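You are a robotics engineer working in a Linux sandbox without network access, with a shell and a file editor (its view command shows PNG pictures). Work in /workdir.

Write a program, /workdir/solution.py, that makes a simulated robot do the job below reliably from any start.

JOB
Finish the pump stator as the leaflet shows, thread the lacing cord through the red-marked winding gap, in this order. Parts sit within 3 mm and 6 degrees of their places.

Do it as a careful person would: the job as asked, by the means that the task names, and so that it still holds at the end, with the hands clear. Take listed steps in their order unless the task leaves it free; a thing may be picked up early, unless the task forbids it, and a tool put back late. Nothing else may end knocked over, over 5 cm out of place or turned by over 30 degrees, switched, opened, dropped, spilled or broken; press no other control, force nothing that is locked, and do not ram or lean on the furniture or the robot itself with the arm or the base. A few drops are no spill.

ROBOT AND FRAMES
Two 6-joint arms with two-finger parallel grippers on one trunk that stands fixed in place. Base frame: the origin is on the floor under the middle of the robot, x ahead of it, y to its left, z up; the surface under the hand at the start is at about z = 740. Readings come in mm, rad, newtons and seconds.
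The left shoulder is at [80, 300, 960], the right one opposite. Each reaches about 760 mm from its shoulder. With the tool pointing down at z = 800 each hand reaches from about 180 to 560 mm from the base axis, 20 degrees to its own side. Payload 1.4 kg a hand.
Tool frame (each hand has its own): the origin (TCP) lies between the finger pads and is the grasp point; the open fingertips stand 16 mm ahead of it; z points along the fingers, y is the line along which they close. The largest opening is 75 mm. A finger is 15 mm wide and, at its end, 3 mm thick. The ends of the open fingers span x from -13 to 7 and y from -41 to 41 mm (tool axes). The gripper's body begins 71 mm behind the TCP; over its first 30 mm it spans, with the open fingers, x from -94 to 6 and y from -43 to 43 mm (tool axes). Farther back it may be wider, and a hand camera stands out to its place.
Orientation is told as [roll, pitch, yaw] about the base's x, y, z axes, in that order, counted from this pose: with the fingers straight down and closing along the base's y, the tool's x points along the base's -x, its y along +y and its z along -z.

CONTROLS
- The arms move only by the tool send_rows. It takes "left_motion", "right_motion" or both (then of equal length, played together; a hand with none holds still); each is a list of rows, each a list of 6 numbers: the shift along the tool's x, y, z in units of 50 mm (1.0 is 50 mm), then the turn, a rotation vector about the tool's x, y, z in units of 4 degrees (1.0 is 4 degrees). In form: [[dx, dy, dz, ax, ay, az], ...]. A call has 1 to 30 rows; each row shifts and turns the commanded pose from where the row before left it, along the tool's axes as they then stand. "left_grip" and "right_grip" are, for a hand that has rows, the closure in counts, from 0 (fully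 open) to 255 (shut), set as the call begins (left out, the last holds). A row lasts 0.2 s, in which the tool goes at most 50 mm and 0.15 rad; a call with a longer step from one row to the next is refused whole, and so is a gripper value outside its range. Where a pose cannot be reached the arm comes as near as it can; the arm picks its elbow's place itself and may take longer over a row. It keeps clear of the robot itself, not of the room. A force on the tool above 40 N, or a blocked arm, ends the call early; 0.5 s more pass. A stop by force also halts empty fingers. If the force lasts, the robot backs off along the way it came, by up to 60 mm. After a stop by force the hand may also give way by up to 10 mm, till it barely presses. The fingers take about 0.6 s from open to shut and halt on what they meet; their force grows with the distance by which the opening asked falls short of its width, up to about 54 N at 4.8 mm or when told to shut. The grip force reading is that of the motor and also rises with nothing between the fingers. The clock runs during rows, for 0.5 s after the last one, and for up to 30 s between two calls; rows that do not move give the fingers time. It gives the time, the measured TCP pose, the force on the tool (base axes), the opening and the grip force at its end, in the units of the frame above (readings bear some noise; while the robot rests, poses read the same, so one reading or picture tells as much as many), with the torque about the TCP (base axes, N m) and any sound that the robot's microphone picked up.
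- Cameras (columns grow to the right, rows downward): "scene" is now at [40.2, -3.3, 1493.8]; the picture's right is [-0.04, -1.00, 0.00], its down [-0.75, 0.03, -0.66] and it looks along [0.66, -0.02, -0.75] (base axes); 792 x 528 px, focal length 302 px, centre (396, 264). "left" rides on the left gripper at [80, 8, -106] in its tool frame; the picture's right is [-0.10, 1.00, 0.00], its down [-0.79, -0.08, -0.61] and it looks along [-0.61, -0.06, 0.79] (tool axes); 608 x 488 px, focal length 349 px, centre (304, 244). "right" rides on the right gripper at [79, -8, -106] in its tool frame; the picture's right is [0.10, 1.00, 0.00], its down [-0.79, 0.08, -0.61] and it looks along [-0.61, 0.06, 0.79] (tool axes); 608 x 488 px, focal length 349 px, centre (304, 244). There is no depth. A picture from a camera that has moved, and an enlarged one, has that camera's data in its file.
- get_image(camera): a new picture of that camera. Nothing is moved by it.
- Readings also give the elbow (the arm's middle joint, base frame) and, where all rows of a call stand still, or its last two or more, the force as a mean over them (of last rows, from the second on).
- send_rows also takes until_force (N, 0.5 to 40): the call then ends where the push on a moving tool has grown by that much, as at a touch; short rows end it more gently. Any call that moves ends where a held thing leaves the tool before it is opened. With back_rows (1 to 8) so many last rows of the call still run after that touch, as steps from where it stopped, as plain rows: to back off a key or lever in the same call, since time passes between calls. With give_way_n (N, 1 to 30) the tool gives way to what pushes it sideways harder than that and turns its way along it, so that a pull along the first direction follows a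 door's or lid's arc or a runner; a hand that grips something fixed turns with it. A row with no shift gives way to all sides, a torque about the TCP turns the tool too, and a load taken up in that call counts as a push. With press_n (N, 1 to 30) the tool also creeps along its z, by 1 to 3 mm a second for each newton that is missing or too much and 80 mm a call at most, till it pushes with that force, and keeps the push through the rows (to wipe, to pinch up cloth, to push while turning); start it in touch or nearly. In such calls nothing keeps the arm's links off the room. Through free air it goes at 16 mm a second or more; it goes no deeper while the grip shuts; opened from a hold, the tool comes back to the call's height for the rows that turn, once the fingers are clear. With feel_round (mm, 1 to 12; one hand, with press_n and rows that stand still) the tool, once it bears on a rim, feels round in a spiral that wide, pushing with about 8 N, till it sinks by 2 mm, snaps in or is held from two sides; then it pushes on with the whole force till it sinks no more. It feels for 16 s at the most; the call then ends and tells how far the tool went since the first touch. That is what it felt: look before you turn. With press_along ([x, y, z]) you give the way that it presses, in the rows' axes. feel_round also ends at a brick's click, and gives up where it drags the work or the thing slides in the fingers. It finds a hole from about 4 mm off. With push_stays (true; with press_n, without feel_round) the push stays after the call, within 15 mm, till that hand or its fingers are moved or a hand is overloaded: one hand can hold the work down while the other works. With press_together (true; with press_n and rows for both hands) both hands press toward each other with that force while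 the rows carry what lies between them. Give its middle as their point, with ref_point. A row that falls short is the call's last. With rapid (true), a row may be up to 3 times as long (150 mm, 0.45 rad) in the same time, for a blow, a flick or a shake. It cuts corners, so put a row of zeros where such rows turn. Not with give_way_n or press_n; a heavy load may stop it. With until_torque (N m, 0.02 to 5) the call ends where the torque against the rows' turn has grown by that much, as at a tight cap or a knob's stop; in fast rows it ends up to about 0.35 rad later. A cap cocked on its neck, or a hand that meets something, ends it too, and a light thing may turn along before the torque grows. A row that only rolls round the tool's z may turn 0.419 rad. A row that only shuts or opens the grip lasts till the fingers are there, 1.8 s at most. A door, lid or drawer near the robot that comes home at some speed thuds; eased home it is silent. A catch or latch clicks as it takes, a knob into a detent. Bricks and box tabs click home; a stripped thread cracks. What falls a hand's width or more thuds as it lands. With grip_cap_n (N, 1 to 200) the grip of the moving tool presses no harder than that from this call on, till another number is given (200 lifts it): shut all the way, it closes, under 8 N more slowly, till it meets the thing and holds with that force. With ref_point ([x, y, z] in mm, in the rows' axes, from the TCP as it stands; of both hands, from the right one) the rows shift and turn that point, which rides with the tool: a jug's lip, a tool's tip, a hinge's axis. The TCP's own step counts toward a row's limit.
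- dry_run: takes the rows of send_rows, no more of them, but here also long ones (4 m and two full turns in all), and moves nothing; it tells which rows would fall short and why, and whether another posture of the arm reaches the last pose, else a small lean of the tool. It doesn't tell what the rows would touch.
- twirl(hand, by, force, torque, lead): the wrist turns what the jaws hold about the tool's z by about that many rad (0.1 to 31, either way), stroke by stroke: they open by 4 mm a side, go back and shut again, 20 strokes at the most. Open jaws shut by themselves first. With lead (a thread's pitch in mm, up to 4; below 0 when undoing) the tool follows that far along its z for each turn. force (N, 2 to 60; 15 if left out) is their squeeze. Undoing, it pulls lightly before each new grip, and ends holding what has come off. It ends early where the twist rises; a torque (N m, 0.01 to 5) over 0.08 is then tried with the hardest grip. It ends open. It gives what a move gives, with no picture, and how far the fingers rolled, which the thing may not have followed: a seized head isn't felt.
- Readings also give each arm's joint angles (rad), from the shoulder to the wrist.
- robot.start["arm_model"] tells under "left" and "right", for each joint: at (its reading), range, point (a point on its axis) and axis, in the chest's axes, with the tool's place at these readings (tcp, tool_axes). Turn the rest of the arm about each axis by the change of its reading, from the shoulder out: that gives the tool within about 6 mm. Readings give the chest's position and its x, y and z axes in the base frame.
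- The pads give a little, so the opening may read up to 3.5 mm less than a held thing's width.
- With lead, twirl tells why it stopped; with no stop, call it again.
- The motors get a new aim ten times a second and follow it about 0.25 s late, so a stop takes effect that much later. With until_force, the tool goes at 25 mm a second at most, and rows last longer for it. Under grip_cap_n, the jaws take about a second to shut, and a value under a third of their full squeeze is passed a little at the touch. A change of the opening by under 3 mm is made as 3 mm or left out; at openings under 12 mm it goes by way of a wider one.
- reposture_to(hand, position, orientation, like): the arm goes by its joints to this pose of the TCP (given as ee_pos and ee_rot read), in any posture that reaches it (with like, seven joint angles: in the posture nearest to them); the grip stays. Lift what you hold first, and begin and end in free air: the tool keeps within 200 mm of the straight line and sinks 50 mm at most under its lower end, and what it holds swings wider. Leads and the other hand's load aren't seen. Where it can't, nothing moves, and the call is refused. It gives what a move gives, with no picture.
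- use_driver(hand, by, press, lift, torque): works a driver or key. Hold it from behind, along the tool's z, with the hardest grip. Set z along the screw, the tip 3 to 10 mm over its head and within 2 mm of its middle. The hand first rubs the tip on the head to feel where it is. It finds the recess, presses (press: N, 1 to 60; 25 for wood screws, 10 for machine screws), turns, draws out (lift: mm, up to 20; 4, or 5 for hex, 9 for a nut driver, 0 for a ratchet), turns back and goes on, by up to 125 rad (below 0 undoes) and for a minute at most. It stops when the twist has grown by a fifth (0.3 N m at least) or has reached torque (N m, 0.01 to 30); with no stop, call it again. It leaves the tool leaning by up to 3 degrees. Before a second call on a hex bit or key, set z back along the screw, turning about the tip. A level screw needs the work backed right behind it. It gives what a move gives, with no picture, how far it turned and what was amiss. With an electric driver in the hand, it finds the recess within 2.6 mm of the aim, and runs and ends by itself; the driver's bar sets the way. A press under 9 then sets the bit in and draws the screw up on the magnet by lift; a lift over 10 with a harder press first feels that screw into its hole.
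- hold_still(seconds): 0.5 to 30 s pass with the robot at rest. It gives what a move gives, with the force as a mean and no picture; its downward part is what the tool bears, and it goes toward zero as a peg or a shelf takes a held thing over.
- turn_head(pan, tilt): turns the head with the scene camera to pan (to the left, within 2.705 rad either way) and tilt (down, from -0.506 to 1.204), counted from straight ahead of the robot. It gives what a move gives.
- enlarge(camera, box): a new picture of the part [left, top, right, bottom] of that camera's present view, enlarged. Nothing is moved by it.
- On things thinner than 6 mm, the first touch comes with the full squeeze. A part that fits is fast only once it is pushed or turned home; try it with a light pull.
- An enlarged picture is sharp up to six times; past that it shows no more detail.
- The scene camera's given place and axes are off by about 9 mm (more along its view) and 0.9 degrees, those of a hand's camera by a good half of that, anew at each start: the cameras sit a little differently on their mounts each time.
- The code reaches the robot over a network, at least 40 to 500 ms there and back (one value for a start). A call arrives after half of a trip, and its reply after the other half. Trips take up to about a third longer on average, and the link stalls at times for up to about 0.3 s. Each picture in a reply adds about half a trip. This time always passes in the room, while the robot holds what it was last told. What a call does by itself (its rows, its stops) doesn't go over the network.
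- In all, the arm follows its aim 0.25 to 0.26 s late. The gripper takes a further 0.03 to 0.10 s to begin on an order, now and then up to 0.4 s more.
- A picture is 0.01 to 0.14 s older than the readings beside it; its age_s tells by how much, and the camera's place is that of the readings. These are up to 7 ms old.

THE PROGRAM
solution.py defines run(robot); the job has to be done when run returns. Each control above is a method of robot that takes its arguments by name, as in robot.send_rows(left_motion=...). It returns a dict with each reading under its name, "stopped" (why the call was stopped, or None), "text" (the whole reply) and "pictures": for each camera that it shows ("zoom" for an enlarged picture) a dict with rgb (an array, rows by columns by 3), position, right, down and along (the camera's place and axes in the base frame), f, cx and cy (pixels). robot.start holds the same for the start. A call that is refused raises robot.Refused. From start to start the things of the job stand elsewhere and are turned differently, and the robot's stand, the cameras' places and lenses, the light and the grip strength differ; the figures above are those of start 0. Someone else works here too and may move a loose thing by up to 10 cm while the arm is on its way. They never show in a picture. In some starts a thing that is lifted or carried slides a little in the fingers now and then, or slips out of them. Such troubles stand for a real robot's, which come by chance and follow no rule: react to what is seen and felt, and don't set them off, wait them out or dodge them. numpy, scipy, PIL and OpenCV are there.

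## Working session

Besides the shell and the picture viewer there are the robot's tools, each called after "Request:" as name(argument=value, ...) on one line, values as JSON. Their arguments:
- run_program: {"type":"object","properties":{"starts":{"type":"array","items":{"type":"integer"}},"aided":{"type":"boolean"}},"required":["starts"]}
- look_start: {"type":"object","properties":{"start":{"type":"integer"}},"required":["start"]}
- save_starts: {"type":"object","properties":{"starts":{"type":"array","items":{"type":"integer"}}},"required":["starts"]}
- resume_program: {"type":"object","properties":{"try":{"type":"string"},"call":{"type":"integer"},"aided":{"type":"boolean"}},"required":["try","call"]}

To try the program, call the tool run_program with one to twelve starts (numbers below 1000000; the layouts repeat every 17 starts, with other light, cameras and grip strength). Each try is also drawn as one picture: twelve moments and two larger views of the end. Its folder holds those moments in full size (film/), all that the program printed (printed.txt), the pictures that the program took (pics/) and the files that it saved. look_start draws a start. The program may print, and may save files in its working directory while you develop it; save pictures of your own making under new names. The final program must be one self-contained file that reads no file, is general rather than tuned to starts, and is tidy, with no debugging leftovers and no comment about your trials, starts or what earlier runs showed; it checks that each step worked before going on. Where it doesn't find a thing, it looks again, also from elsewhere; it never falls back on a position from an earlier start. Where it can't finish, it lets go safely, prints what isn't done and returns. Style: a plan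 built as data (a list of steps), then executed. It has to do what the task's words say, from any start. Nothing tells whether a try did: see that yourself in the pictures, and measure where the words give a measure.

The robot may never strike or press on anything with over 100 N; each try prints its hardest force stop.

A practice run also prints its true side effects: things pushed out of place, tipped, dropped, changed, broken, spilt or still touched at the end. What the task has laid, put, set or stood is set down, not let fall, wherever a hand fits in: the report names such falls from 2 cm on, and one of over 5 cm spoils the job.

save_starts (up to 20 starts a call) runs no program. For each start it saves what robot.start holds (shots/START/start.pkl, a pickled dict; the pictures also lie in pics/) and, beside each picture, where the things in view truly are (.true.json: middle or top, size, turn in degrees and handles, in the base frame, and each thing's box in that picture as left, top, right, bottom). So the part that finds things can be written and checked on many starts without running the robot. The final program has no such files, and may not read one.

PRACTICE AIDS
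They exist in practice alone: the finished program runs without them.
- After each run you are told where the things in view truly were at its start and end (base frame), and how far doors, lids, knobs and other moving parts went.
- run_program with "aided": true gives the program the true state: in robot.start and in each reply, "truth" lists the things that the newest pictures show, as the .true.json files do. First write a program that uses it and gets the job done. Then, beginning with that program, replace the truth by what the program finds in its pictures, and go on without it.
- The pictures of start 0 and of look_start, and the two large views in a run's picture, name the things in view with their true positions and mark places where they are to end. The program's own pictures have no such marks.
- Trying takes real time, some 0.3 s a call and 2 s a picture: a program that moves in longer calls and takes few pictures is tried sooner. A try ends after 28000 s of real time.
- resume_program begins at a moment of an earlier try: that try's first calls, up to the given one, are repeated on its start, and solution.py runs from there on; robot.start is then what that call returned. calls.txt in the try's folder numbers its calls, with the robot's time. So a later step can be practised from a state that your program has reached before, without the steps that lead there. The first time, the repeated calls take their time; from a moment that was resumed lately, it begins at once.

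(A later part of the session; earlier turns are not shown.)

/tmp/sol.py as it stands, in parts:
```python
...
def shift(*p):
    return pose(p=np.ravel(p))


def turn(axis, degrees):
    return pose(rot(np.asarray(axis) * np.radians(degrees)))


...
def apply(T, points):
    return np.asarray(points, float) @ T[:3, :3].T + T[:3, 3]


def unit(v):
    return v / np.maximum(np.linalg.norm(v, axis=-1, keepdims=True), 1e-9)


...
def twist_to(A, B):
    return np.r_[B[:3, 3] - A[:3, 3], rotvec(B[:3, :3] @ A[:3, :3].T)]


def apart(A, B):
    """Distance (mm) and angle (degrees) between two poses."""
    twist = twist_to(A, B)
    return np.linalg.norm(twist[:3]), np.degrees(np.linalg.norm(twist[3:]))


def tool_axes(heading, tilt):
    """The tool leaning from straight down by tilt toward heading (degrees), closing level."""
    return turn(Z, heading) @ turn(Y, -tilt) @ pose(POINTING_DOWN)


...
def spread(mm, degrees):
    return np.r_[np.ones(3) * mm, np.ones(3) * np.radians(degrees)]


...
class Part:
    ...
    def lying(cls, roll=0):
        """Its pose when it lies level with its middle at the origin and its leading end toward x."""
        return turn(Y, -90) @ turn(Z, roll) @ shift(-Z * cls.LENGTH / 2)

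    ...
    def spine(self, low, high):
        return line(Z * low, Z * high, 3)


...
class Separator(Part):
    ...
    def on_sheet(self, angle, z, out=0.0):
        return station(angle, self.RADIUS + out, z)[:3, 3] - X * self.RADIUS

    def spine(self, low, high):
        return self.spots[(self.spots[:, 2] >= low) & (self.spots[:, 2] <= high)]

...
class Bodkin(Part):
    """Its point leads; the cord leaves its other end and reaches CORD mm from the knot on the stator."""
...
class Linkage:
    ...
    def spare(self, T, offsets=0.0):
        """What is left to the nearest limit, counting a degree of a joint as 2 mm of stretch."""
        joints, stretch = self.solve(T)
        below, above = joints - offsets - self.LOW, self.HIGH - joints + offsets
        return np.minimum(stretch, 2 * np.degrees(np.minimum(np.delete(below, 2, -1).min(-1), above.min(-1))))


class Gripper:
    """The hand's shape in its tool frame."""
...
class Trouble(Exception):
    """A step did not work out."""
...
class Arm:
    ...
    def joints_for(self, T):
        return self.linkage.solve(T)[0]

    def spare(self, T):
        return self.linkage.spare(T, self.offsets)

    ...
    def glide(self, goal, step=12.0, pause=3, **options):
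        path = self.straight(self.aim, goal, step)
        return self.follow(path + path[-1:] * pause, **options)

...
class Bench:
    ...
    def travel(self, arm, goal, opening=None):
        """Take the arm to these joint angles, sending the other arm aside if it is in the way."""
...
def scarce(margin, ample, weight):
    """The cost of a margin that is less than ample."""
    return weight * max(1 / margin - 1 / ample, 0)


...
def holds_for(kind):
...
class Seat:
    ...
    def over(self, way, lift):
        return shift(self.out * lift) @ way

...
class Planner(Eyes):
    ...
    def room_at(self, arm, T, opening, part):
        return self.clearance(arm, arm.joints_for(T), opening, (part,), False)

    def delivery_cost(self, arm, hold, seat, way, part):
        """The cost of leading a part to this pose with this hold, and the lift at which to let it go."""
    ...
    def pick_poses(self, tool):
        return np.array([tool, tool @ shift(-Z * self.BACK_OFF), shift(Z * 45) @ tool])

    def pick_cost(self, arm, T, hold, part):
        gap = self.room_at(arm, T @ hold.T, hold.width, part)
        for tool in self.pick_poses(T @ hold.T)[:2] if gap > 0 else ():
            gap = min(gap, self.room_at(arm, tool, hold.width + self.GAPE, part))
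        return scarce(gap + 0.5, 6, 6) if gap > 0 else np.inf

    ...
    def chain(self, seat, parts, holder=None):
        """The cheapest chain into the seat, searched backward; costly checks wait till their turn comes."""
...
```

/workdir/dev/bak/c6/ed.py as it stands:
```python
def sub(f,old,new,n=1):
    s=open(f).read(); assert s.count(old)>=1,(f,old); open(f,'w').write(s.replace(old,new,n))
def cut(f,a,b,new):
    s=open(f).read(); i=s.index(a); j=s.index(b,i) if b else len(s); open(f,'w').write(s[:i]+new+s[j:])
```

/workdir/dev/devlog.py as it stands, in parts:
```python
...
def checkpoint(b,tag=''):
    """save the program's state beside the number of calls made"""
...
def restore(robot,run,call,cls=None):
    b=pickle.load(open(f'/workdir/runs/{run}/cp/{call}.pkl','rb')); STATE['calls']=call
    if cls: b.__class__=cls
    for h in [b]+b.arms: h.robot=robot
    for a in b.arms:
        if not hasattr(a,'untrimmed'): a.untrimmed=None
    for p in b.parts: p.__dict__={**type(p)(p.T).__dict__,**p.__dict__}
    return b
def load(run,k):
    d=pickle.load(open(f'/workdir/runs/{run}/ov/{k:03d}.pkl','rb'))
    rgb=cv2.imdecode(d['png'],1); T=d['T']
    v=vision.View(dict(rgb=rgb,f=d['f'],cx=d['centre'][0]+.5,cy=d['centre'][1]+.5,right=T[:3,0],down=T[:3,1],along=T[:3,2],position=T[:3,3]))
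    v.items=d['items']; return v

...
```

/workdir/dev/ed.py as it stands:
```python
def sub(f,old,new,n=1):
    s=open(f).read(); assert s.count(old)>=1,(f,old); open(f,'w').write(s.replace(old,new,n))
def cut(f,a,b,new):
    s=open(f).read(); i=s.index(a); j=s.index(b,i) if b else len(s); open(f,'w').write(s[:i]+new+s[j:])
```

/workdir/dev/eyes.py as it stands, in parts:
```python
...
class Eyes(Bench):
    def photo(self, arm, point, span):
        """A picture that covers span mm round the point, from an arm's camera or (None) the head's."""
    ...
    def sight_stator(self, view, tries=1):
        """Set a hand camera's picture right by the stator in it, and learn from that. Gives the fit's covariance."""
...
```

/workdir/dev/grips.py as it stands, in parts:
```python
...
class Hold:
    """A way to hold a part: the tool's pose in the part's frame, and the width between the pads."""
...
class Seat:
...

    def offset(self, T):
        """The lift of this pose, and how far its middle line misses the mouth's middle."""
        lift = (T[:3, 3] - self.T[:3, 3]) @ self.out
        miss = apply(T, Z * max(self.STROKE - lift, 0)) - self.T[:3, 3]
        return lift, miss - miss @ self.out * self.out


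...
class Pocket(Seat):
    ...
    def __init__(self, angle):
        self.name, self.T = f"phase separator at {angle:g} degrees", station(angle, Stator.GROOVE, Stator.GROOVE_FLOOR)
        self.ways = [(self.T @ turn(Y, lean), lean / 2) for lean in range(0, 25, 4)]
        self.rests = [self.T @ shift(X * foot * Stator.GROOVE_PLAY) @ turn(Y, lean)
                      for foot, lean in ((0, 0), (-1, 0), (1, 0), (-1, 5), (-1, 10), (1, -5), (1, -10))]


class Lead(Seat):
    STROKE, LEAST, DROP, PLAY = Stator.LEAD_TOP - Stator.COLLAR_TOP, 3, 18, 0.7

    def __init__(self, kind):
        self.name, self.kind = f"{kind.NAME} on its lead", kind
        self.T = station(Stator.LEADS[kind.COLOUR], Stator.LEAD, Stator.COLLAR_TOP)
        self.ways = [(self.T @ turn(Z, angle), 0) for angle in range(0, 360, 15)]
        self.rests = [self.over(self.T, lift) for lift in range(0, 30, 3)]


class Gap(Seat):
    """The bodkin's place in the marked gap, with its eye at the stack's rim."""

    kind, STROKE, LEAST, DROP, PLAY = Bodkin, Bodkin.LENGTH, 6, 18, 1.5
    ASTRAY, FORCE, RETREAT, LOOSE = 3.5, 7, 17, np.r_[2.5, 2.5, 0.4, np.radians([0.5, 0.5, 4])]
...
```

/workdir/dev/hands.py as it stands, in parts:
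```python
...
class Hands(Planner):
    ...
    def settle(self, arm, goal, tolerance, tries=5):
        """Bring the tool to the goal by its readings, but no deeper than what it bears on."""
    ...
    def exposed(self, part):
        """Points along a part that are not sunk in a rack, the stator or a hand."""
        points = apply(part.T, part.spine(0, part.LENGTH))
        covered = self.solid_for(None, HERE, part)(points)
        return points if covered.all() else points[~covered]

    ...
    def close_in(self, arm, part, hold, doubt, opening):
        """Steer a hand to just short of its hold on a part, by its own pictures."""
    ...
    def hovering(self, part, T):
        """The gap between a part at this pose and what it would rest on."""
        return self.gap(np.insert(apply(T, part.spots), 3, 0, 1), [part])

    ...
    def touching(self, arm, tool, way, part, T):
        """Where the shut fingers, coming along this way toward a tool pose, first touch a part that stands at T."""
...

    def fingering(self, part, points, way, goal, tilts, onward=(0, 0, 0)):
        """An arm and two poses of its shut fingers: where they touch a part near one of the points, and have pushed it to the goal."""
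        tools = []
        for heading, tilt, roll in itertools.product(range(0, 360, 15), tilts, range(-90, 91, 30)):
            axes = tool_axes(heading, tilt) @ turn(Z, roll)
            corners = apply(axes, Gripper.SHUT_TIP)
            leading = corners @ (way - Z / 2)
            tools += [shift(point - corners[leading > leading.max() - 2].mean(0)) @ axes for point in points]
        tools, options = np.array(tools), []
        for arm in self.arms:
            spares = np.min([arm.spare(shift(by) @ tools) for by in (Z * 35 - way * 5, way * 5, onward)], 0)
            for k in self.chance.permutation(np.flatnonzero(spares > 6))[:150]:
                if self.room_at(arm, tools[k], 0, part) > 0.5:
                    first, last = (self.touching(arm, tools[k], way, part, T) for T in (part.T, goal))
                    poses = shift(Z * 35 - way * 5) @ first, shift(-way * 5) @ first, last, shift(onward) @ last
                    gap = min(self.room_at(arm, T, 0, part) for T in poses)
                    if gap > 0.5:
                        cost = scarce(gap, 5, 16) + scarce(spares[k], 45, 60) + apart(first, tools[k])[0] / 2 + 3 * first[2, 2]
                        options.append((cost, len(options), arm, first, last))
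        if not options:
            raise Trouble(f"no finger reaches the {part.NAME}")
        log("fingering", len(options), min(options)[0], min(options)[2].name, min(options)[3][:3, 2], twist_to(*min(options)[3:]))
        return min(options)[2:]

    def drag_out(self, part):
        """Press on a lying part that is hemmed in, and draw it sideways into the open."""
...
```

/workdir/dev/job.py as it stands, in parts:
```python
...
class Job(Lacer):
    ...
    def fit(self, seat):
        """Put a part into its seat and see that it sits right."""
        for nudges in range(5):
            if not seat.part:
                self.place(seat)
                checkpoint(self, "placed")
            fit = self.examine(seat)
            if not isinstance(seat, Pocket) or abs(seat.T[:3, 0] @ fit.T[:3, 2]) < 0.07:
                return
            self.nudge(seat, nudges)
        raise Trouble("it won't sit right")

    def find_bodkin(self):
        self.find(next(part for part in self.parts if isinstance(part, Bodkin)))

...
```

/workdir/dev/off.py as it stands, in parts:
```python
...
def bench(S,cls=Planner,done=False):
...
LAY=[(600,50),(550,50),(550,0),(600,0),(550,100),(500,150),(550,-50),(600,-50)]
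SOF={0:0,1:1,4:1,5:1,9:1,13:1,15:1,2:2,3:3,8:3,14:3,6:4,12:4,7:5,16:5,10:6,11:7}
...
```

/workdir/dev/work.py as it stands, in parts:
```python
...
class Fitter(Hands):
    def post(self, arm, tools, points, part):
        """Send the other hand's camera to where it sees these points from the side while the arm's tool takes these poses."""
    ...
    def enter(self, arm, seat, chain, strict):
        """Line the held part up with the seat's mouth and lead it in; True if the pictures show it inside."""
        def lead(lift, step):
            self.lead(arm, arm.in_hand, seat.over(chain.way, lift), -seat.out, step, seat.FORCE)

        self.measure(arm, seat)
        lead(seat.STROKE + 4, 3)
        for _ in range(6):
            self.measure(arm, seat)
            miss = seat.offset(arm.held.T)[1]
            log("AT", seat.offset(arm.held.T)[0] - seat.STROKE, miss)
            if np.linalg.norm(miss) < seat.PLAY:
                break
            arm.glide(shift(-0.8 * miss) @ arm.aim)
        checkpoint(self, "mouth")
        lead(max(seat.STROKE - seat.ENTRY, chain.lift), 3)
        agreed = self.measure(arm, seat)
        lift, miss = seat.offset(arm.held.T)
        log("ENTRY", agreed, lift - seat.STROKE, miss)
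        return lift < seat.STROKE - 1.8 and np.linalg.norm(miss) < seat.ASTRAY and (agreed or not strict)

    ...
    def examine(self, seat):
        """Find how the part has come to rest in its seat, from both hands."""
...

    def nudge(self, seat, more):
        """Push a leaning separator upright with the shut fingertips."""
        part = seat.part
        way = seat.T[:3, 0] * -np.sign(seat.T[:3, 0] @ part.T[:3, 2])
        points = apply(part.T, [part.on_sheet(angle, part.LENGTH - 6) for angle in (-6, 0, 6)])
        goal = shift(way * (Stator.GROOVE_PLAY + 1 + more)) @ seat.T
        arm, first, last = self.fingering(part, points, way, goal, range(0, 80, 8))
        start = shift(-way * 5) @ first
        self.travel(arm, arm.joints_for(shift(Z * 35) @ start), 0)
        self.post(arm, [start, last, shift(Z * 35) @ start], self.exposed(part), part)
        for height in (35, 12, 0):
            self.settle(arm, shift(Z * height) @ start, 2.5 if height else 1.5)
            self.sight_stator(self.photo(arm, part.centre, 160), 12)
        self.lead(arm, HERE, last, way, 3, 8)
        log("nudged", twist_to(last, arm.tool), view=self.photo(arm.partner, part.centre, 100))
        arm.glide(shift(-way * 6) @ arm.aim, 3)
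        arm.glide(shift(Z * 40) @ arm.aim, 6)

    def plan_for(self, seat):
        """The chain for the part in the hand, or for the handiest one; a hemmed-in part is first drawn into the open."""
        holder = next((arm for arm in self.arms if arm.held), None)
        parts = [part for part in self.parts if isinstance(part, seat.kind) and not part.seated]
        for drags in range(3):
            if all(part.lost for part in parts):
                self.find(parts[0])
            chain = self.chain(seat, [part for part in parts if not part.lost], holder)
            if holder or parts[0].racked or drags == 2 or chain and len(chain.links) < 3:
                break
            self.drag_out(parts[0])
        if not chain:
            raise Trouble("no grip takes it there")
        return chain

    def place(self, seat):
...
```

```bash
cd /workdir/dev; cat > /tmp/t.py <<'E'
import devlog,time,traceback,builtins
builtins.traceback=traceback
devlog.STATE['offline']=True
from job import *
builtins.log=lambda *a,**k:None
for run,cp in (('023_start20',38),('023_start33',48)):
    j=devlog.restore(None,run,cp,Job)
    seat=j.steps[j.index].arguments[0]
    b=[p for p in j.parts if isinstance(p,Bodkin)][0]
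    print(run,b.centre,b.T[:3,2],[np.r_[m-h,m+h].round() for m,h in j.racks[-3:]])
    for x in (-38,-25):
      for yaw in (-120,-90,-60):
        for roll in (0,90):
            b.T=shift(x,-150,BENCH+(1.5,2.5)[roll//90])@turn(Z,yaw)@b.lying(roll)
            t=time.time(); c=j.chain(seat,[b])
            print(x,yaw,roll,None if c is None else (len(c.links),c.lift,round(c.links[0][1].cost,1)),round(time.time()-t,1))
E
./py /tmp/t.py
```

```text
023_start20 [ -56.   -145.37  -88.48] [-0.08 -1.   -0.  ] [array([ -84., -207.,  -95.,  -56., -119.,  -91.]), array([ -80., -171.,  -95.,  -60., -165.,  -81.]), array([ -80., -131.,  -95.,  -60., -125.,  -81.])]
-38 -120 0 (3, np.float64(9.0), 4.2) 13.8
-38 -120 90 (3, np.float64(9.0), 2.5) 2.5
-38 -90 0 (3, np.float64(9.0), 4.2) 2.5
-38 -90 90 (3, np.float64(9.0), 2.5) 2.4
-38 -60 0 (3, np.float64(9.0), 4.2) 2.5
-38 -60 90 (3, np.float64(9.0), 2.5) 2.4
-25 -120 0 (3, np.float64(9.0), 4.2) 2.3
-25 -120 90 (3, np.float64(9.0), 2.5) 2.3
-25 -90 0 (3, np.float64(9.0), 4.2) 2.3
-25 -90 90 (3, np.float64(9.0), 2.5) 2.3
-25 -60 0 None 7.6
-25 -60 90 None 2.3
023_start33 [ -52.67 -149.58  -93.37] [ 0.01 -1.    0.  ] [array([ -84., -208.,  -95.,  -56., -120.,  -91.]), array([ -80., -172.,  -95.,  -60., -166.,  -81.]), array([ -80., -132.,  -95.,  -60., -126.,  -81.])]
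-38 -120 0 (2, np.float64(12.0), 4.2) 11.8
-38 -120 90 (2, np.float64(12.0), 2.5) 4.6
-38 -90 0 (2, np.float64(12.0), 4.2) 4.6
-38 -90 90 (2, np.float64(9.0), 2.5) 4.6
-38 -60 0 (2, np.float64(9.0), 4.2) 4.7
-38 -60 90 (2, np.float64(9.0), 2.5) 4.6
-25 -120 0 (2, np.float64(12.0), 4.2) 4.5
-25 -120 90 (2, np.float64(9.0), 2.5) 4.4
-25 -90 0 (2, np.float64(12.0), 4.2) 4.5
-25 -90 90 (2, np.float64(9.0), 2.5) 4.5
-25 -60 0 (2, np.float64(12.0), 4.2) 4.6
-25 -60 90 (2, np.float64(12.0), 2.5) 4.6
```

```bash
cd /workdir/dev; cat > /tmp/t.py <<'E'
import devlog,time,traceback,builtins
builtins.traceback=traceback
devlog.STATE['offline']=True
from job import *
builtins.log=lambda *a,**k:None
desc=[(roll,dip,tilt) for roll, dips in ((0, (2.4, 3.5, 5)), (90, (3.2, 4.2))) for dip in dips for tilt in (20, 26, 32, 38, 44, 50, 56)]
for run,cp in (('023_start20',38),('023_start33',48)):
    j=devlog.restore(None,run,cp,Job)
    seat=j.steps[j.index].arguments[0]
    b=[p for p in j.parts if isinstance(p,Bodkin)][0]
    H=holds_for(Bodkin)[:35]
    ok={}
    for arm in j.arms:
        for d,h in zip(desc,H):
            best=np.inf
            for way,_ in seat.ways:
                sp=min(arm.spare(seat.over(way,l)@h.T) for l in (seat.DROP,seat.STROKE+j.APPROACH))
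                if sp>4 and abs((way@h.T)[2,1])<.5:
                    c,l=j.delivery_cost(arm,h,seat,way,b); best=min(best,c+scarce(sp,45,60))
            if best<np.inf: ok[arm,d]=(h,best)
    print(run,[(a.name[0],d,round(c)) for (a,d),(h,c) in ok.items()])
    for roll in (0,90):
      print('roll',roll)
      for x in (-190,-160,-130,-40,-10,20):
        row=[]
        for y in (-110,-140,-170,-200,-230):
            n=[]
            for yaw in (-150,-120,-90,-60):
                b.T=shift(x,y,BENCH+(1.5,2.5)[roll//90])@turn(Z,yaw)@b.lying(roll)
                n.append(sum(1 for (a,d),(h,c) in ok.items() if d[0]==roll and a.spare(j.pick_poses(b.T@h.T)).min()>6 and j.pick_cost(a,b.T,h,b)<np.inf))
            row.append(''.join(map(str,n)))
        print(x,row)
E
./py /tmp/t.py
```

```text
023_start20 [('r', (0, 2.4, 26), 15), ('r', (0, 2.4, 32), 6), ('r', (0, 2.4, 38), 4), ('r', (0, 2.4, 44), 3), ('r', (0, 2.4, 50), 3), ('r', (0, 2.4, 56), 2), ('r', (0, 3.5, 26), 22), ('r', (0, 3.5, 32), 6), ('r', (0, 3.5, 38), 4), ('r', (0, 3.5, 44), 3), ('r', (0, 3.5, 50), 3), ('r', (0, 3.5, 56), 2), ('r', (0, 5, 26), 51), ('r', (0, 5, 32), 6), ('r', (0, 5, 38), 5), ('r', (0, 5, 44), 3), ('r', (0, 5, 50), 3), ('r', (0, 5, 56), 2), ('r', (90, 3.2, 26), 14), ('r', (90, 3.2, 32), 6), ('r', (90, 3.2, 38), 4), ('r', (90, 3.2, 44), 3), ('r', (90, 3.2, 50), 3), ('r', (90, 3.2, 56), 2), ('r', (90, 4.2, 26), 21), ('r', (90, 4.2, 32), 6), ('r', (90, 4.2, 38), 4), ('r', (90, 4.2, 44), 3), ('r', (90, 4.2, 50), 3), ('r', (90, 4.2, 56), 2)]
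roll 0
-190 ['0004', '0004', '0005', '0005', '0005']
-160 ['0004', '0005', '0005', '0005', '0015']
-130 ['0005', '0005', '0005', '0005', '0015']
-40 ['0000', '0000', '0000', '0000', '0000']
-10 ['0000', '0000', '0000', '0005', '0005']
20 ['0000', '0000', '0000', '0000', '0002']
roll 90
-190 ['0008', '0008', '00010', '00010', '00010']
-160 ['0008', '00010', '00010', '00010', '00210']
-130 ['00010', '00010', '00010', '00010', '00210']
-40 ['0000', '0000', '0000', '0000', '0000']
-10 ['0000', '0000', '0000', '00010', '00010']
20 ['0000', '0000', '0000', '0000', '0004']
023_start33 [('l', (0, 2.4, 26), 15), ('l', (0, 2.4, 32), 6), ('l', (0, 2.4, 38), 5), ('l', (0, 2.4, 44), 4), ('l', (0, 2.4, 50), 4), ('l', (0, 2.4, 56), 5), ('l', (0, 3.5, 26), 22), ('l', (0, 3.5, 32), 6), ('l', (0, 3.5, 38), 5), ('l', (0, 3.5, 44), 4), ('l', (0, 3.5, 50), 4), ('l', (0, 3.5, 56), 5), ('l', (0, 5, 26), 51), ('l', (0, 5, 32), 6), ('l', (0, 5, 38), 5), ('l', (0, 5, 44), 4), ('l', (0, 5, 50), 4), ('l', (0, 5, 56), 5), ('l', (90, 3.2, 26), 14), ('l', (90, 3.2, 32), 6), ('l', (90, 3.2, 38), 5), ('l', (90, 3.2, 44), 4), ('l', (90, 3.2, 50), 4), ('l', (90, 3.2, 56), 5), ('l', (90, 4.2, 26), 21), ('l', (90, 4.2, 32), 6), ('l', (90, 4.2, 38), 5), ('l', (90, 4.2, 44), 4), ('l', (90, 4.2, 50), 4), ('l', (90, 4.2, 56), 5), ('r', (0, 2.4, 26), 15), ('r', (0, 2.4, 32), 6), ('r', (0, 2.4, 38), 4), ('r', (0, 2.4, 44), 3), ('r', (0, 2.4, 50), 3), ('r', (0, 2.4, 56), 2), ('r', (0, 3.5, 26), 22), ('r', (0, 3.5, 32), 6), ('r', (0, 3.5, 38), 4), ('r', (0, 3.5, 44), 3), ('r', (0, 3.5, 50), 3), ('r', (0, 3.5, 56), 2), ('r', (0, 5, 26), 51), ('r', (0, 5, 32), 6), ('r', (0, 5, 38), 5), ('r', (0, 5, 44), 3), ('r', (0, 5, 50), 3), ('r', (0, 5, 56), 2), ('r', (90, 3.2, 26), 14), ('r', (90, 3.2, 32), 6), ('r', (90, 3.2,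 38), 4), ('r', (90, 3.2, 44), 3), ('r', (90, 3.2, 50), 3), ('r', (90, 3.2, 56), 2), ('r', (90, 4.2, 26), 21), ('r', (90, 4.2, 32), 6), ('r', (90, 4.2, 38), 4), ('r', (90, 4.2, 44), 3), ('r', (90, 4.2, 50), 3), ('r', (90, 4.2, 56), 2)]
roll 0
-190 ['0555', '0055', '1255', '2355', '3556']
-160 ['0055', '0055', '1056', '2056', '2257']
-130 ['0045', '0056', '0056', '1057', '0158']
-40 ['0000', '0000', '0000', '0000', '0000']
-10 ['0000', '0000', '0000', '0006', '0009']
20 ['0000', '0000', '0000', '0000', '0005']
roll 90
-190 ['0101010', '011010', '241010', '461010', '6101012']
-160 ['001010', '001010', '201012', '401012', '441014']
-130 ['00810', '001012', '001012', '201014', '021016']
-40 ['0000', '0000', '0000', '0000', '0000']
-10 ['0000', '0000', '0000', '00012', '00018']
20 ['0000', '0000', '0000', '0000', '00010']
```

```bash
cd /workdir; cat > /tmp/b.py <<'E'
import json,glob,numpy as np,devlog
for s in range(17):
    seen=False
    for f in sorted(glob.glob(f'/workdir/shots/{s}/pics/*.true.json'))+sorted(glob.glob(f'/workdir/runs/*/**/*.true.json',recursive=True))[:0]:
        d=json.load(open(f)); things=d if isinstance(d,list) else d['things']
        S=np.r_[devlog.LAY[devlog.SOF[s]],840]-5
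        for t in things:
            if 'bodkin' in t['name'] and not seen: seen=True; print(s,np.array(t['centre'])-S,t.get('tilt'),t.get('yaw'))
    if not seen: print(s,'?')
E
dev/py /tmp/b.py; grep -h "TRUTH.*bodkin" runs/023_start27/log.txt | head -2 | cut -c1-300; ls runs/023_start27; cat dev/off.py
```

```text
0 [ -78. -150.  -80.] 0 -91.0
1 [ -57. -158.  -89.] 90 -91.0
2 [ -64. -148.  -80.] 0 -86.0
3 [ -56. -147.  -89.] 90 -94.0
4 [ -66. -151.  -80.] 0 -87.0
5 [ -65. -162.  -80.] 0 -86.0
6 ?
7 [ -76. -164.  -80.] 18 -89.0
8 ?
9 [ -71. -153.  -80.] 0 -86.0
10 ?
11 ?
12 ?
13 [ -71. -147.  -80.] 0 -95.0
14 [ -62. -148.  -80.] 0 -92.0
15 [ -72. -163.  -81.] 18 -88.0
16 [ -52. -151.  -93.] 90 -90.0
calls.txt
cp
film
film.png
log.txt
ov
pics
printed.txt
solution.py
import devlog,pickle,time
devlog.STATE['offline']=True
from grips import *
class R: pass
def bench(S,cls=Planner,done=False):
    r=R(); r.start=pickle.load(open('/workdir/shots/0/start.pkl','rb'))
    b=cls(r); b.calibration.move_base(shift(-S[0]+5,-S[1]+5,-835))
    for k in range(6): b.parts.append(Wedge(shift(-49,140+36*k,-87),True))
    for k in range(3): b.parts.append(Separator(shift(-69,-245-48*k,-83),True))
    for k,c in enumerate((BlueSleeve,RedSleeve,YellowSleeve)): b.parts.append(c(shift(-70,-390-37*k,-75),True))
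    b.racks=[(np.r_[p.T[:2,3],BENCH+p.RACK/2],np.array([25,28,p.RACK/2])) for p in b.parts]
    b.racks+=[(np.array([-69,-245,BENCH])+m,np.array(h)) for m,h in Separator.RACK_END]
    for a in b.arms: a.read=b.parked(a).copy(); a.told=a.read.copy()
    if done:
        for p,s in zip(b.parts,[Slot(a) for a in Stator.OPEN_SLOTS]+[Pocket(a) for a in Stator.POCKETS]+[Lead(k) for k in (BlueSleeve,RedSleeve,YellowSleeve)]): p.T,p.seated=s.T,True
    return b
LAY=[(600,50),(550,50),(550,0),(600,0),(550,100),(500,150),(550,-50),(600,-50)]
SOF={0:0,1:1,4:1,5:1,9:1,13:1,15:1,2:2,3:3,8:3,14:3,6:4,12:4,7:5,16:5,10:6,11:7}
def show(b,seat,parts):
    t=time.time()
    try:
        c=b.chain(seat,parts); links,part=c.links,c.part
        cost=b.delivery_cost(*links[-1],seat,c.way,None)[0]; H=holds_for(seat.kind)
        gaps=[round(b.finger_gap(a,h,a2,h2)) for (a,h),(a2,h2) in zip(links,links[1:])]
        tool=seat.over(c.way,c.lift)@links[-1][1].T; arm=links[-1][0]; pk=c.start@links[0][1].T
        print(f'{seat.name:34} y={part.T[1,3]:.0f}',[(a.name[0],H.index(h)) for a,h in links],gaps,f'cost {cost:.0f} lift {c.lift:.0f} lean {apart(c.way,seat.T)[1]:.0f} tilt {np.degrees(np.arccos(-tool[2,2])):.0f} gap {b.room_at(arm,tool,links[-1][1].width+3,part):.1f} spare {arm.spare(tool):.0f} | pick gap {b.room_at(links[0][0],pk,links[0][1].width+13,part):.1f} spare {links[0][0].spare(pk):.0f} hc {links[0][1].cost:.1f} {time.time()-t:.1f}s')
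        return c
    except Trouble as e:
        print(seat.name,e,f'{time.time()-t:.1f}s')
```

```bash
cd /workdir; ls shots/6/pics shots/8/pics; grep -l bodkin runs/023_start27/pics/*.json runs/023_start23/pics/*.json 2>/dev/null | head -3; python3 - <<'E'
import json,pickle
d=json.load(open('/workdir/shots/8/pics/000_scene.true.json'))
print([t['name'] for t in (d if isinstance(d,list) else d['things'])])
E
grep -h "TRUTH" runs/023_start27/log.txt | tail -1 | cut -c1-400; grep -h "lying" runs/023_start27/log.txt runs/023_start23/log.txt | cut -c1-200 | head
```

```text
shots/6/pics:
000_left.json
000_left.png
000_left.true.json
000_right.json
000_right.png
000_right.true.json
000_scene.json
000_scene.png
000_scene.true.json

shots/8/pics:
000_left.json
000_left.png
000_left.true.json
000_right.json
000_right.png
000_right.true.json
000_scene.json
000_scene.png
000_scene.true.json
['slot wedge', 'slot wedge', 'slot wedge', 'slot wedge', 'slot wedge', 'slot wedge', 'phase separator', 'phase separator', 'phase separator', 'red lead sleeve', 'yellow lead sleeve', 'blue lead sleeve', 'lacing cord', 'red-marked winding gap', 'yellow patch lead', 'blue patch lead']
 2437 c603 t1190 TRUTH pse a22.3 r60.5 z32 t0 y-68 | pse a-20.9 r58.9 z32 t0 y-114 | phase separator [-730. -350. -833.] t90 y52 | rsl a67.7 r65.9 z61 t0 y38 | ysl a90.0 r66.0 z61 t0 y-33 | bsl a112.3 r65.9 z61 t0 y-54 
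  120 c33 t86 lying lacing bodkin [((0.46), (0.72), ([ -65., -155.,  -87.]), ([-0., -1., -0.])), ((0.29), (0.72), ([ -65., -154.,  -87.]), ([-0.01, -1.  ,  0.  ])), ((0.29), (0.54), ([ -65., -156.,  -
  650 c206 t370 lying phase separator [((0.19), (0.48), ([163.,  19., -87.]), ([0.93, 0.38, 0.  ])), ((0.19), (0.47), ([163.,  18., -87.]), ([-0.93, -0.37, -0.  ])), ((0.18), (0.5), ([163., -29., -87.
  661 c207 t370 lying phase separator [((0.12), (0.38), ([ -8., -80., -87.]), ([-0.15, -0.99,  0.  ])), ((0.12), (0.38), ([-10., -80., -87.]), ([0.15, 0.99, 0.  ])), ((0.12), (0.37), ([-30.,  76., -87
  672 c208 t370 lying phase separator [((0.1), (0.38), ([ -76., -144.,  -87.]), ([-1., -0., -0.])), ((0.08), (0.28), ([ -53., -154.,  -87.]), ([ 1.  , -0.01,  0.  ])), ((0.08), (0.28), ([ -53., -167.,
  682 c209 t370 lying phase separator [((0.18), (0.53), ([ 70.,  70., -87.]), ([-0.08,  1.  ,  0.  ])), ((0.17), (0.52), ([ 70.,  70., -87.]), ([ 0.08, -1.  , -0.  ])), ((0.17), (0.42), ([ 79.,  71., 
  693 c210 t370 lying phase separator [((0.12), (0.43), ([ -55., -467.,  -87.]), ([ 0.73,  0.68, -0.  ])), ((0.11), (0.43), ([ -55., -467.,  -87.]), ([-0.73, -0.69,  0.  ])), ((0.11), (0.42), ([ -54.,
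  704 c211 t370 lying phase separator [((0.08), (0.27), ([-37.,  69., -87.]), ([ 0.53, -0.85,  0.  ])), ((0.08), (0.26), ([-74., -25., -87.]), ([-0.91, -0.42, -0.  ])), ((0.08), (0.25), ([-38.,  68., 
  715 c212 t370 lying phase separator [] [ov123]
  727 c213 t370 lying phase separator [((0.2), (0.44), ([ -42., -478.,  -87.]), ([0.75, 0.66, 0.  ])), ((0.2), (0.44), ([ -42., -478.,  -87.]), ([-0.75, -0.66,  0.  ])), ((0.16), (0.44), ([ -42., -479
  737 c214 t370 lying phase separator [((0.21), (0.65), ([-78., 483., -87.]), ([-1.  ,  0.01, -0.  ])), ((0.21), (0.64), ([-78., 483., -87.]), ([-1.  , -0.01,  0.  ])), ((0.16), (0.46), ([-54., 488., 
```

```bash
cd /workdir/dev; cat > /tmp/t.py <<'E'
import devlog,time,traceback,builtins
from off import *
builtins.log=lambda *a,**k:None
for S in LAY:
    b=bench(S,done=True); seat=Gap(); row=[]
    for x,y,yaw,z in ((-62,-148,-92,-79.5),(-71,-147,-95,-79.5),(-78,-150,-91,-79.5),(-65,-162,-86,-79.5),(-150,-170,-55,-93.5)):
        p=Bodkin(shift(x,y,z)@turn(Z,yaw)@Bodkin.lying()); b.parts=b.parts[:12]+[p]
        c=b.chain(seat,[p])
        row.append(None if c is None else ''.join(a.name[0] for a,h in c.links)+f' sp{c.links[0][0].spare(b.pick_poses(c.start@c.links[0][1].T)).min():.0f} g{b.room_at(c.links[0][0],c.start@c.links[0][1].T,c.links[0][1].width+13,p):.1f}')
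    print(S,row,flush=True)
E
./py /tmp/t.py
```

```text
(600, 50) ['rlr sp46 g9.3', 'rlr sp59 g8.3', 'rlr sp60 g10.6', 'rlr sp43 g2.2', 'r sp31 g0.6']
(550, 50) ['rlr sp93 g9.3', 'rlr sp100 g8.3', 'rlr sp97 g10.6', 'rlr sp81 g2.2', 'r sp17 g0.6']
(550, 0) ['rlr sp85 g9.3', 'rlr sp93 g8.3', 'rlr sp83 g10.6', 'rlr sp67 g2.2', 'r sp32 g0.6']
(600, 0) ['rlr sp54 g9.3', 'rlr sp68 g8.3', 'rlr sp69 g10.6', 'rlr sp50 g2.2', 'r sp36 g0.6']
(550, 100) ['rl sp79 g9.3', 'rl sp90 g8.3', 'rl sp93 g10.6', 'rl sp81 g4.5', 'l sp99 g0.6']
(500, 150) ['lr sp14 g4.6', 'lr sp23 g4.3', 'lr sp24 g2.9', 'rl sp103 g4.5', 'l sp63 g0.6']
(550, -50) ['rlr sp70 g9.3', 'rlr sp77 g8.3', 'rlr sp67 g10.6', 'rlr sp51 g2.2', 'r sp38 g0.6']
(600, -50) ['rlr sp58 g9.3', 'rlr sp71 g8.3', 'rlr sp66 g10.6', 'rlr sp51 g2.2', 'r sp54 g0.6']
```

```bash
cd /workdir/dev; grep -h "chain" ../runs/02[012]_start*/log.txt | cut -c1-120 | tail -12; cat > /tmp/t.py <<'E'
import devlog,time,traceback,builtins
from off import *
builtins.log=lambda *a,**k:None
desc=[(roll,dip,tilt) for roll, dips in ((0, (2.4, 3.5, 5)), (90, (3.2, 4.2))) for dip in dips for tilt in (20, 26, 32, 38, 44, 50, 56)]
H=holds_for(Bodkin)[:35]
for S in LAY[:3]:
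    b=bench(S,done=True); arm=b.arms[1]
    for x,y,yaw,z in ((-62,-148,-92,-79.5),(-78,-150,-91,-79.5),(-65,-162,-86,-79.5)):
        p=Bodkin(shift(x,y,z)@turn(Z,yaw)@Bodkin.lying()); b.parts=b.parts[:12]+[p]
        print(S,x,y,yaw,[(d[2],round(arm.spare(b.pick_poses(p.T@h.T)).min()),round(b.room_at(arm,p.T@h.T,18,p),1)) for d,h in zip(desc,H) if d[:2]==(0,3.5)], np.degrees(arm.joints_for(p.T@H[9].T)).round())
E
./py /tmp/t.py | sed 's/np.float64//g'
```

```text
(600, 50) -62 -148 -92 [(20, -21, (-12.7)), (26, -37, (-4.9)), (32, -54, (-6.3)), (38, -71, (-2.4)), (44, -88, (10.2)), (50, -106, (12.1)), (56, -123, (6.0))] [ 30.  85.   0. 113.  27. 127.]
(600, 50) -78 -150 -91 [(20, -19, (-3.6)), (26, -26, (-1.3)), (32, -38, (-3.5)), (38, -55, (2.7)), (44, -72, (11.1)), (50, -90, (12.3)), (56, -107, (5.9))] [ 31.  85.   0. 113.  27. 126.]
(600, 50) -65 -162 -86 [(20, -15, (-2.5)), (26, -21, (-0.7)), (32, -31, (-4.1)), (38, -46, (-0.5)), (44, -62, (11.2)), (50, -78, (12.1)), (56, -94, (5.3))] [ 30.  85.   0. 110.  29. 119.]
(550, 50) -62 -148 -92 [(20, -13, (-18.9)), (26, -20, (-11.6)), (32, -37, (-23.6)), (38, -45, (-12.4)), (44, -53, (-13.1)), (50, -68, (-10.6)), (56, -87, (1.8))] [ 33.  81.   8. 111.  26. 130.]
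(550, 50) -78 -150 -91 [(20, -13, (-3.6)), (26, -20, (-6.1)), (32, -28, (-5.9)), (38, -45, (-4.3)), (44, -54, (-6.8)), (50, -63, (-3.8)), (56, -73, (5.6))] [ 34.  70.  29. 100.  26. 130.]
(550, 50) -65 -162 -86 [(20, 1, (-2.5)), (26, -6, (-5.8)), (32, -14, (-6.1)), (38, -37, (-13.8)), (44, -47, (-13.1)), (50, -56, (-9.1)), (56, -66, (1.3))] [ 32.  68.  34.  95.  28. 123.]
(550, 0) -62 -148 -92 [(20, -2, (-18.9)), (26, -10, (-11.6)), (32, -18, (-23.6)), (38, -39, (-21.5)), (44, -49, (-19.0)), (50, -58, (-12.7)), (56, -68, (-15.9))] [ 28.  66.  39.  93.  27. 124.]
(550, 0) -78 -150 -91 [(20, -2, (-3.6)), (26, -9, (-6.1)), (32, -17, (-5.9)), (38, -26, (-4.3)), (44, -47, (-6.8)), (50, -58, (-14.5)), (56, -68, (-14.1))] [ 29.  61.  49.  88.  27. 124.]
(550, 0) -65 -162 -86 [(20, 12, (-2.5)), (26, 5, (-5.8)), (32, -3, (-6.1)), (38, -12, (-13.8)), (44, -22, (-11.4)), (50, -49, (-16.0)), (56, -60, (-18.3))] [ 27.  59.  51.  83.  29. 117.]
```

```bash
cd /workdir/runs; ls; for r in 018* 019* 020* 021* 022*; do echo $r; grep -h "chain\|closed\|=====" $r/log.txt | cut -c1-110 | head -14; done
```

```text
002_start0
003_start7
004_start7
005_start7
006_start0
007_start16
008_start0
008_start19
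008_start24
009_start0
009_start19
010_start0
010_start19
011_start0
012_start0
012_start19
013_start0
014_start0
015_start0
016_start0
016_start18
016_start28
017_start0
017_start18
017_start24
018_start0
018_start10
018_start18
018_start2
018_start24
019_start0
019_start18
019_start24
020_start0
021_start0
022_start20
022_start23
022_start27
022_start33
023_start20
023_start23
023_start27
023_start33
018_start0
  124 c33 t94 ===== bodkin in the marked gap 
  127 c33 t94 chain 5.13 [('right', 33)] 9.00 
    self.pick(chain)
018_start10
  121 c31 t101 ===== red sleeve on its lead 
  121 c31 t101 chain 0.30 [('right', 13)] 3.00 
  140 c42 t124 closed 6.50 [ 0.54 -0.07  0.61 -0.27 -0.01 -0.01] [-0.91  0.38  0.09] 
  145 c44 t126 chain 0.31 [('right', 40)] 3.00 
  262 c98 t206 ===== yellow sleeve on its lead 
  263 c98 t206 chain 0.51 [('right', 3)] 3.00 
  280 c108 t229 closed 6.20 [-0.91 -0.77 -0.25 -0.21 -0.24 -0.16] [ 0.04 -0.29  0.64] 
  286 c110 t232 chain 0.39 [('right', 40)] 3.00 
  375 c152 t291 ===== blue sleeve on its lead 
  376 c152 t291 chain 0.00 [('right', 3)] 3.00 
  395 c160 t310 closed 6.40 [ 1.    0.41  0.2  -0.43  0.12  0.08] [-0.87  0.42  0.06] 
  401 c162 t313 chain 0.00 [('right', 40)] 3.00 
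018_start18
  120 c32 t88 ===== bodkin in the marked gap 
  123 c32 t88 chain 6.88 [('right', 31)] 15.00 
    self.pick(chain)
018_start2
  122 c30 t95 ===== red sleeve on its lead 
  124 c30 t95 chain 1.39 [('right', 14)] 3.00 
  142 c39 t116 closed 6.50 [0.11 0.26 0.15 0.01 0.29 0.2 ] [0.43 0.03 0.18] 
  147 c41 t118 chain 0.67 [('right', 40)] 3.00 
  206 c70 t166 ===== yellow sleeve on its lead 
  208 c70 t166 chain 1.40 [('right', 4)] 3.00 
  224 c78 t186 closed 6.50 [-1.12 -0.15 -0.15 -0.11  0.04 -0.26] [ 0.26 -0.58  0.23] 
  229 c80 t189 chain 0.64 [('right', 40)] 3.00 
  312 c121 t249 ===== blue sleeve on its lead 
  313 c121 t249 chain 0.00 [('right', 13)] 3.00 
  332 c130 t271 closed 6.20 [-0.55 -0.22 -0.44  0.21 -0.41  0.22] [0.64 0.5  0.72] 
  337 c132 t274 chain 0.00 [('right', 40)] 3.00 
  371 c138 t289 chain 5.59 [('right', 40)] 3.00 
018_start24
019_start0
  124 c34 t101 ===== bodkin in the marked gap 
  128 c34 t101 chain 8.43 [('right', 10)] 15.00 
  145 c42 t121 closed 3.50 [-0.92 -0.81 -0.43  0.25 -0.26 -0.14] [-1.98 -0.53  0.52] 
  154 c44 t124 chain 4.54 [('right', 102)] 15.00 
  351 c110 t220 closed 2.00 
019_start18
  126 c33 t94 ===== bodkin in the marked gap 
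  140 c33 t94 chain 67.07 [('right', 46), ('left', 98), ('right', 20)] 9.00 
    self.pick(chain)
019_start24
  122 c34 t97 ===== bodkin in the marked gap 
  127 c34 t97 chain 4.60 [('right', 19)] 9.00 
  145 c42 t118 closed 3.60 [-0.42  0.39 -0.05 -0.11 -0.02  0.05] [-1.53 -1.04  0.51] 
  154 c44 t121 chain 3.00 [('right', 102)] 12.00 
020_start0
  331 c109 t215 closed 0.00 [ov8]
  432 c147 t270 closed 0.00 [ov20]
021_start0
   96 c113 t222 closed 3.50 [ 2.54  2.39 -1.66  0.35 -0.55  0.25] [4.19 2.01 0.23] [ov8]
022_start20
    0 c0 t0 ===== 0 finding the hands' cameras MB 97 
022_start23
    0 c0 t0 ===== 0 finding the hands' cameras MB 100 
022_start27
    0 c0 t0 ===== 0 finding the hands' cameras MB 97 
022_start33
    0 c0 t0 ===== 0 finding the hands' cameras MB 97 
```

```bash
cd /workdir/dev; cat > /tmp/t.py <<'E'
import devlog,time,traceback,builtins
from off import *
builtins.log=lambda *a,**k:None
for S in LAY:
    b=bench(S,done=True); seat=Gap(); row=[]
    cases=[(-62,-148,88,-79.5,0),(-71,-147,85,-79.5,0),(-78,-150,89,-79.5,0),(-65,-162,94,-79.5,0)]
    if S in ((550,50),(600,0),(500,150)): cases+=[(x,-150,yaw,z,roll) for x in(-38,-22) for yaw in (55,90,125) for z,roll in((-93.5,0),(-92.5,90))]
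    for x,y,yaw,z,roll in cases:
        p=Bodkin(shift(x,y,z)@turn(Z,yaw)@Bodkin.lying(roll)); b.parts=b.parts[:12]+[p]
        c=b.chain(seat,[p])
        row.append(f'{x},{yaw},{roll}:'+('None' if c is None else ''.join(a.name[0] for a,h in c.links)+f' sp{c.links[0][0].spare(b.pick_poses(c.start@c.links[0][1].T)).min():.0f} g{b.room_at(c.links[0][0],c.start@c.links[0][1].T,c.links[0][1].width+13,p):.1f}'))
    print(S,' | '.join(row),flush=True)
E
./py /tmp/t.py
```

```text
(600, 50) -62,88,0:r sp73 g1.3 | -71,85,0:r sp77 g1.3 | -78,89,0:r sp76 g3.5 | -65,94,0:r sp52 g7.4
(550, 50) -62,88,0:r sp76 g1.3 | -71,85,0:r sp78 g1.3 | -78,89,0:r sp79 g3.5 | -65,94,0:r sp60 g7.4 | -38,55,0:rlr sp100 g0.6 | -38,55,90:rlr sp100 g1.0 | -38,90,0:r sp74 g0.6 | -38,90,90:r sp74 g1.8 | -38,125,0:r sp11 g0.6 | -38,125,90:r sp11 g1.8 | -22,55,0:r sp108 g0.6 | -22,55,90:r sp108 g1.8 | -22,90,0:r sp68 g0.6 | -22,90,90:r sp68 g1.8 | -22,125,0:rlr sp39 g0.6 | -22,125,90:rlr sp39 g1.0
(550, 0) -62,88,0:r sp56 g1.3 | -71,85,0:r sp65 g1.3 | -78,89,0:r sp59 g3.5 | -65,94,0:r sp41 g7.4
(600, 0) -62,88,0:r sp56 g1.3 | -71,85,0:r sp66 g1.3 | -78,89,0:r sp59 g3.5 | -65,94,0:r sp41 g7.4 | -38,55,0:rlr sp77 g0.6 | -38,55,90:rlr sp77 g1.0 | -38,90,0:r sp38 g0.6 | -38,90,90:r sp37 g1.8 | -38,125,0:rlr sp35 g0.6 | -38,125,90:rlr sp34 g1.0 | -22,55,0:r sp100 g0.6 | -22,55,90:r sp100 g1.8 | -22,90,0:r sp19 g0.6 | -22,90,90:r sp19 g1.8 | -22,125,0:rlr sp20 g0.6 | -22,125,90:rlr sp20 g1.0
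(550, 100) -62,88,0:r sp79 g1.3 | -71,85,0:r sp81 g1.3 | -78,89,0:r sp91 g3.5 | -65,94,0:r sp77 g7.4
(500, 150) -62,88,0:r sp85 g1.3 | -71,85,0:r sp89 g1.3 | -78,89,0:r sp97 g3.5 | -65,94,0:r sp92 g7.4 | -38,55,0:lr sp20 g0.6 | -38,55,90:lr sp20 g1.0 | -38,90,0:r sp95 g0.6 | -38,90,90:r sp95 g1.8 | -38,125,0:r sp15 g0.6 | -38,125,90:r sp15 g1.8 | -22,55,0:r sp96 g0.6 | -22,55,90:r sp96 g1.8 | -22,90,0:r sp82 g0.6 | -22,90,90:r sp82 g1.8 | -22,125,0:r sp8 g0.6 | -22,125,90:r sp7 g1.8
(550, -50) -62,88,0:r sp44 g1.5 | -71,85,0:r sp43 g1.3 | -78,89,0:r sp40 g3.5 | -65,94,0:r sp23 g7.4
(600, -50) -62,88,0:r sp46 g1.5 | -71,85,0:r sp46 g1.3 | -78,89,0:r sp42 g3.5 | -65,94,0:r sp25 g7.4
```

```bash
cd /workdir/dev; cat > /tmp/e.py <<'E'
from ed import *
cut('hands.py','    def fingering(self',None,'''    def fingering(self, part, points, way, tilts, stroke):
        """An arm and the two ends of a stroke of its shut fingers along this way, their leading corner near one of the points."""
        tools = []
        for heading, tilt, roll in itertools.product(range(0, 360, 15), tilts, range(-90, 91, 30)):
            axes = tool_axes(heading, tilt) @ turn(Z, roll)
            corners = apply(axes, Gripper.SHUT_TIP)
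            leading = corners @ (way - Z / 2)
            tools += [shift(point - corners[leading > leading.max() - 2].mean(0)) @ axes for point in points]
        tools, options = np.array(tools), []
        for arm in self.arms:
            spares = np.min([arm.spare(shift(by) @ tools) for by in (Z * 35 - way * 5, way * 10)], 0)
            for k in self.chance.permutation(np.flatnonzero(spares > 6))[:200]:
                if self.room_at(arm, tools[k], 0, part) > 0.5:
                    first, last = stroke(arm, tools[k])
                    gap = min(self.room_at(arm, T, 0, part) for T in (shift(Z * 35) @ first, first, last))
                    spare = min(spares[k], arm.spare(last))
                    if gap > 0.5 and spare > 4:
                        cost = scarce(gap, 5, 16) + scarce(spare, 45, 60) + apart(first, tools[k])[0] / 2 + 3 * first[2, 2]
                        options.append((cost, len(options), arm, first, last))
        if not options:
            raise Trouble(f"no finger reaches the {part.NAME}")
        log("fingering", len(options), min(options)[0], min(options)[2].name, min(options)[3][:3, 1:].T, twist_to(*min(options)[3:]))
        return min(options)[2:]

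    def sweep_out(self, part):
        """Sweep a lying part that is hemmed in sideways into the open, with the shut fingertips."""
        level = unit(np.cross(Z, part.T[:3, 2]))
        way = max((level, -level), key=lambda way: sum(
            self.hovering(part, shift(way * distance + Z * (2 + distance / 4)) @ part.T) for distance in range(2, 29, 2)))
        points = apply(part.T, part.spine(part.LENGTH * 0.35, part.LENGTH * 0.5)[::2]) - way * 6
        arm, first, last = self.fingering(part, np.vstack([points + Z * 3, points + Z * 6]), way, (0, 8, 16),
                                          lambda arm, tool: (tool, shift(way * 30) @ tool))
        hold = inv(part.T) @ first
        self.close_in(arm, part, Hold(hold, 0), spread(3.5, 2), 0)
        self.settle(arm, shift(Z * 3) @ part.T @ hold, 1.5)
        self.lead(arm, HERE, shift(-Z * 12) @ part.T @ hold, -Z, 3)
        log("swept from", view=self.photo(arm, part.centre, 100))
        arm.glide(last @ inv(first) @ arm.aim, 3)
        log("swept to", view=self.photo(arm, part.centre, 100))
        arm.glide(shift(Z * 45) @ arm.aim, 6)
        part.T, part.lost = shift(way * 22) @ part.T, True
''')
sub('work.py','self.drag_out(parts[0])','self.sweep_out(parts[0])')
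sub('work.py','for drags in range(3)','for sweeps in range(3)')
sub('work.py','drags == 2','sweeps == 2')
sub('work.py','is first drawn into the open','is first swept into the open')
cut('work.py','    def nudge(self','    def plan_for','''    def nudge(self, seat, way, points, goal):
        """Push a seated part along this way, near one of these points, with the shut fingertips till it would stand at the goal."""
        part = seat.part
        arm, first, last = self.fingering(part, points, way, range(0, 80, 8), lambda arm, tool: (
            shift(-way * 5) @ self.touching(arm, tool, way, part, part.T), self.touching(arm, tool, way, part, goal)))
        above = shift(Z * 35) @ first
        self.travel(arm, arm.joints_for(above), 0)
        self.post(arm, [first, last, above], self.exposed(part), part)
        for height in (35, 12, 0):
            self.settle(arm, shift(Z * height) @ first, 2.5 if height else 1.5)
            self.sight_stator(self.photo(arm, part.centre, 160), 12)
        self.lead(arm, HERE, last, way, 3, 8)
        log("nudged", twist_to(last, arm.tool), view=self.photo(arm.partner, part.centre, 100))
        arm.glide(shift(-way * 6) @ arm.aim, 3)
        arm.glide(shift(Z * 40) @ arm.aim, 6)

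''')
sub('grips.py','''for foot, lean in ((0, 0), (-1, 0), (1, 0), (-1, 5), (-1, 10), (1, -5), (1, -10))]
''','''for foot, lean in ((0, 0), (-1, 0), (1, 0), (-1, 5), (-1, 10), (1, -5), (1, -10))]
        self.bias = -0.45

    def remedy(self, part):
        """The way, the points and the goal of a push that stands the separator upright in the pocket's middle."""
        outward, along = self.T[:3, 0], self.T[:3, 1]
        lean, aside = outward @ part.T[:3, 2], along @ (part.centre - self.T[:3, 3])
        if abs(lean) > 0.07:
            way = -outward * np.sign(lean)
            goal = shift(way * 0.75 + outward * self.bias) @ self.T
            self.bias -= 0.6 * np.sign(lean)
            return way, apply(part.T, [part.on_sheet(angle, part.LENGTH - 6) for angle in (-6, 0, 6)]), goal
        if abs(aside) > 2.3:
            rim = apply(part.T, [part.on_sheet(np.sign(along @ part.T[:3, 1] * aside) * part.SPAN, part.LENGTH - 8)])
            return unit(np.cross(rim[0], Z)) * np.sign(aside), rim, self.T
        return None
''')
sub('grips.py','''    def offset(self, T):''','''    def remedy(self, part):
        return None

    def offset(self, T):''')
cut('job.py','        for nudges in range(5):','    def find_bodkin','''        for _ in range(6):
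            if not seat.part:
                self.place(seat)
                checkpoint(self, "placed")
            self.examine(seat)
            push = seat.remedy(seat.part)
            if not push:
                return
            self.nudge(seat, *push)
        raise Trouble("it won't sit right")

''')
E
./py /tmp/e.py; grep -n "aside" grips.py
```

```text
106:        lean, aside = outward @ part.T[:3, 2], along @ (part.centre - self.T[:3, 3])
112:        if abs(aside) > 2.3:
113:            rim = apply(part.T, [part.on_sheet(np.sign(along @ part.T[:3, 1] * aside) * part.SPAN, part.LENGTH - 8)])
114:            return unit(np.cross(rim[0], Z)) * np.sign(aside), rim, self.T
```

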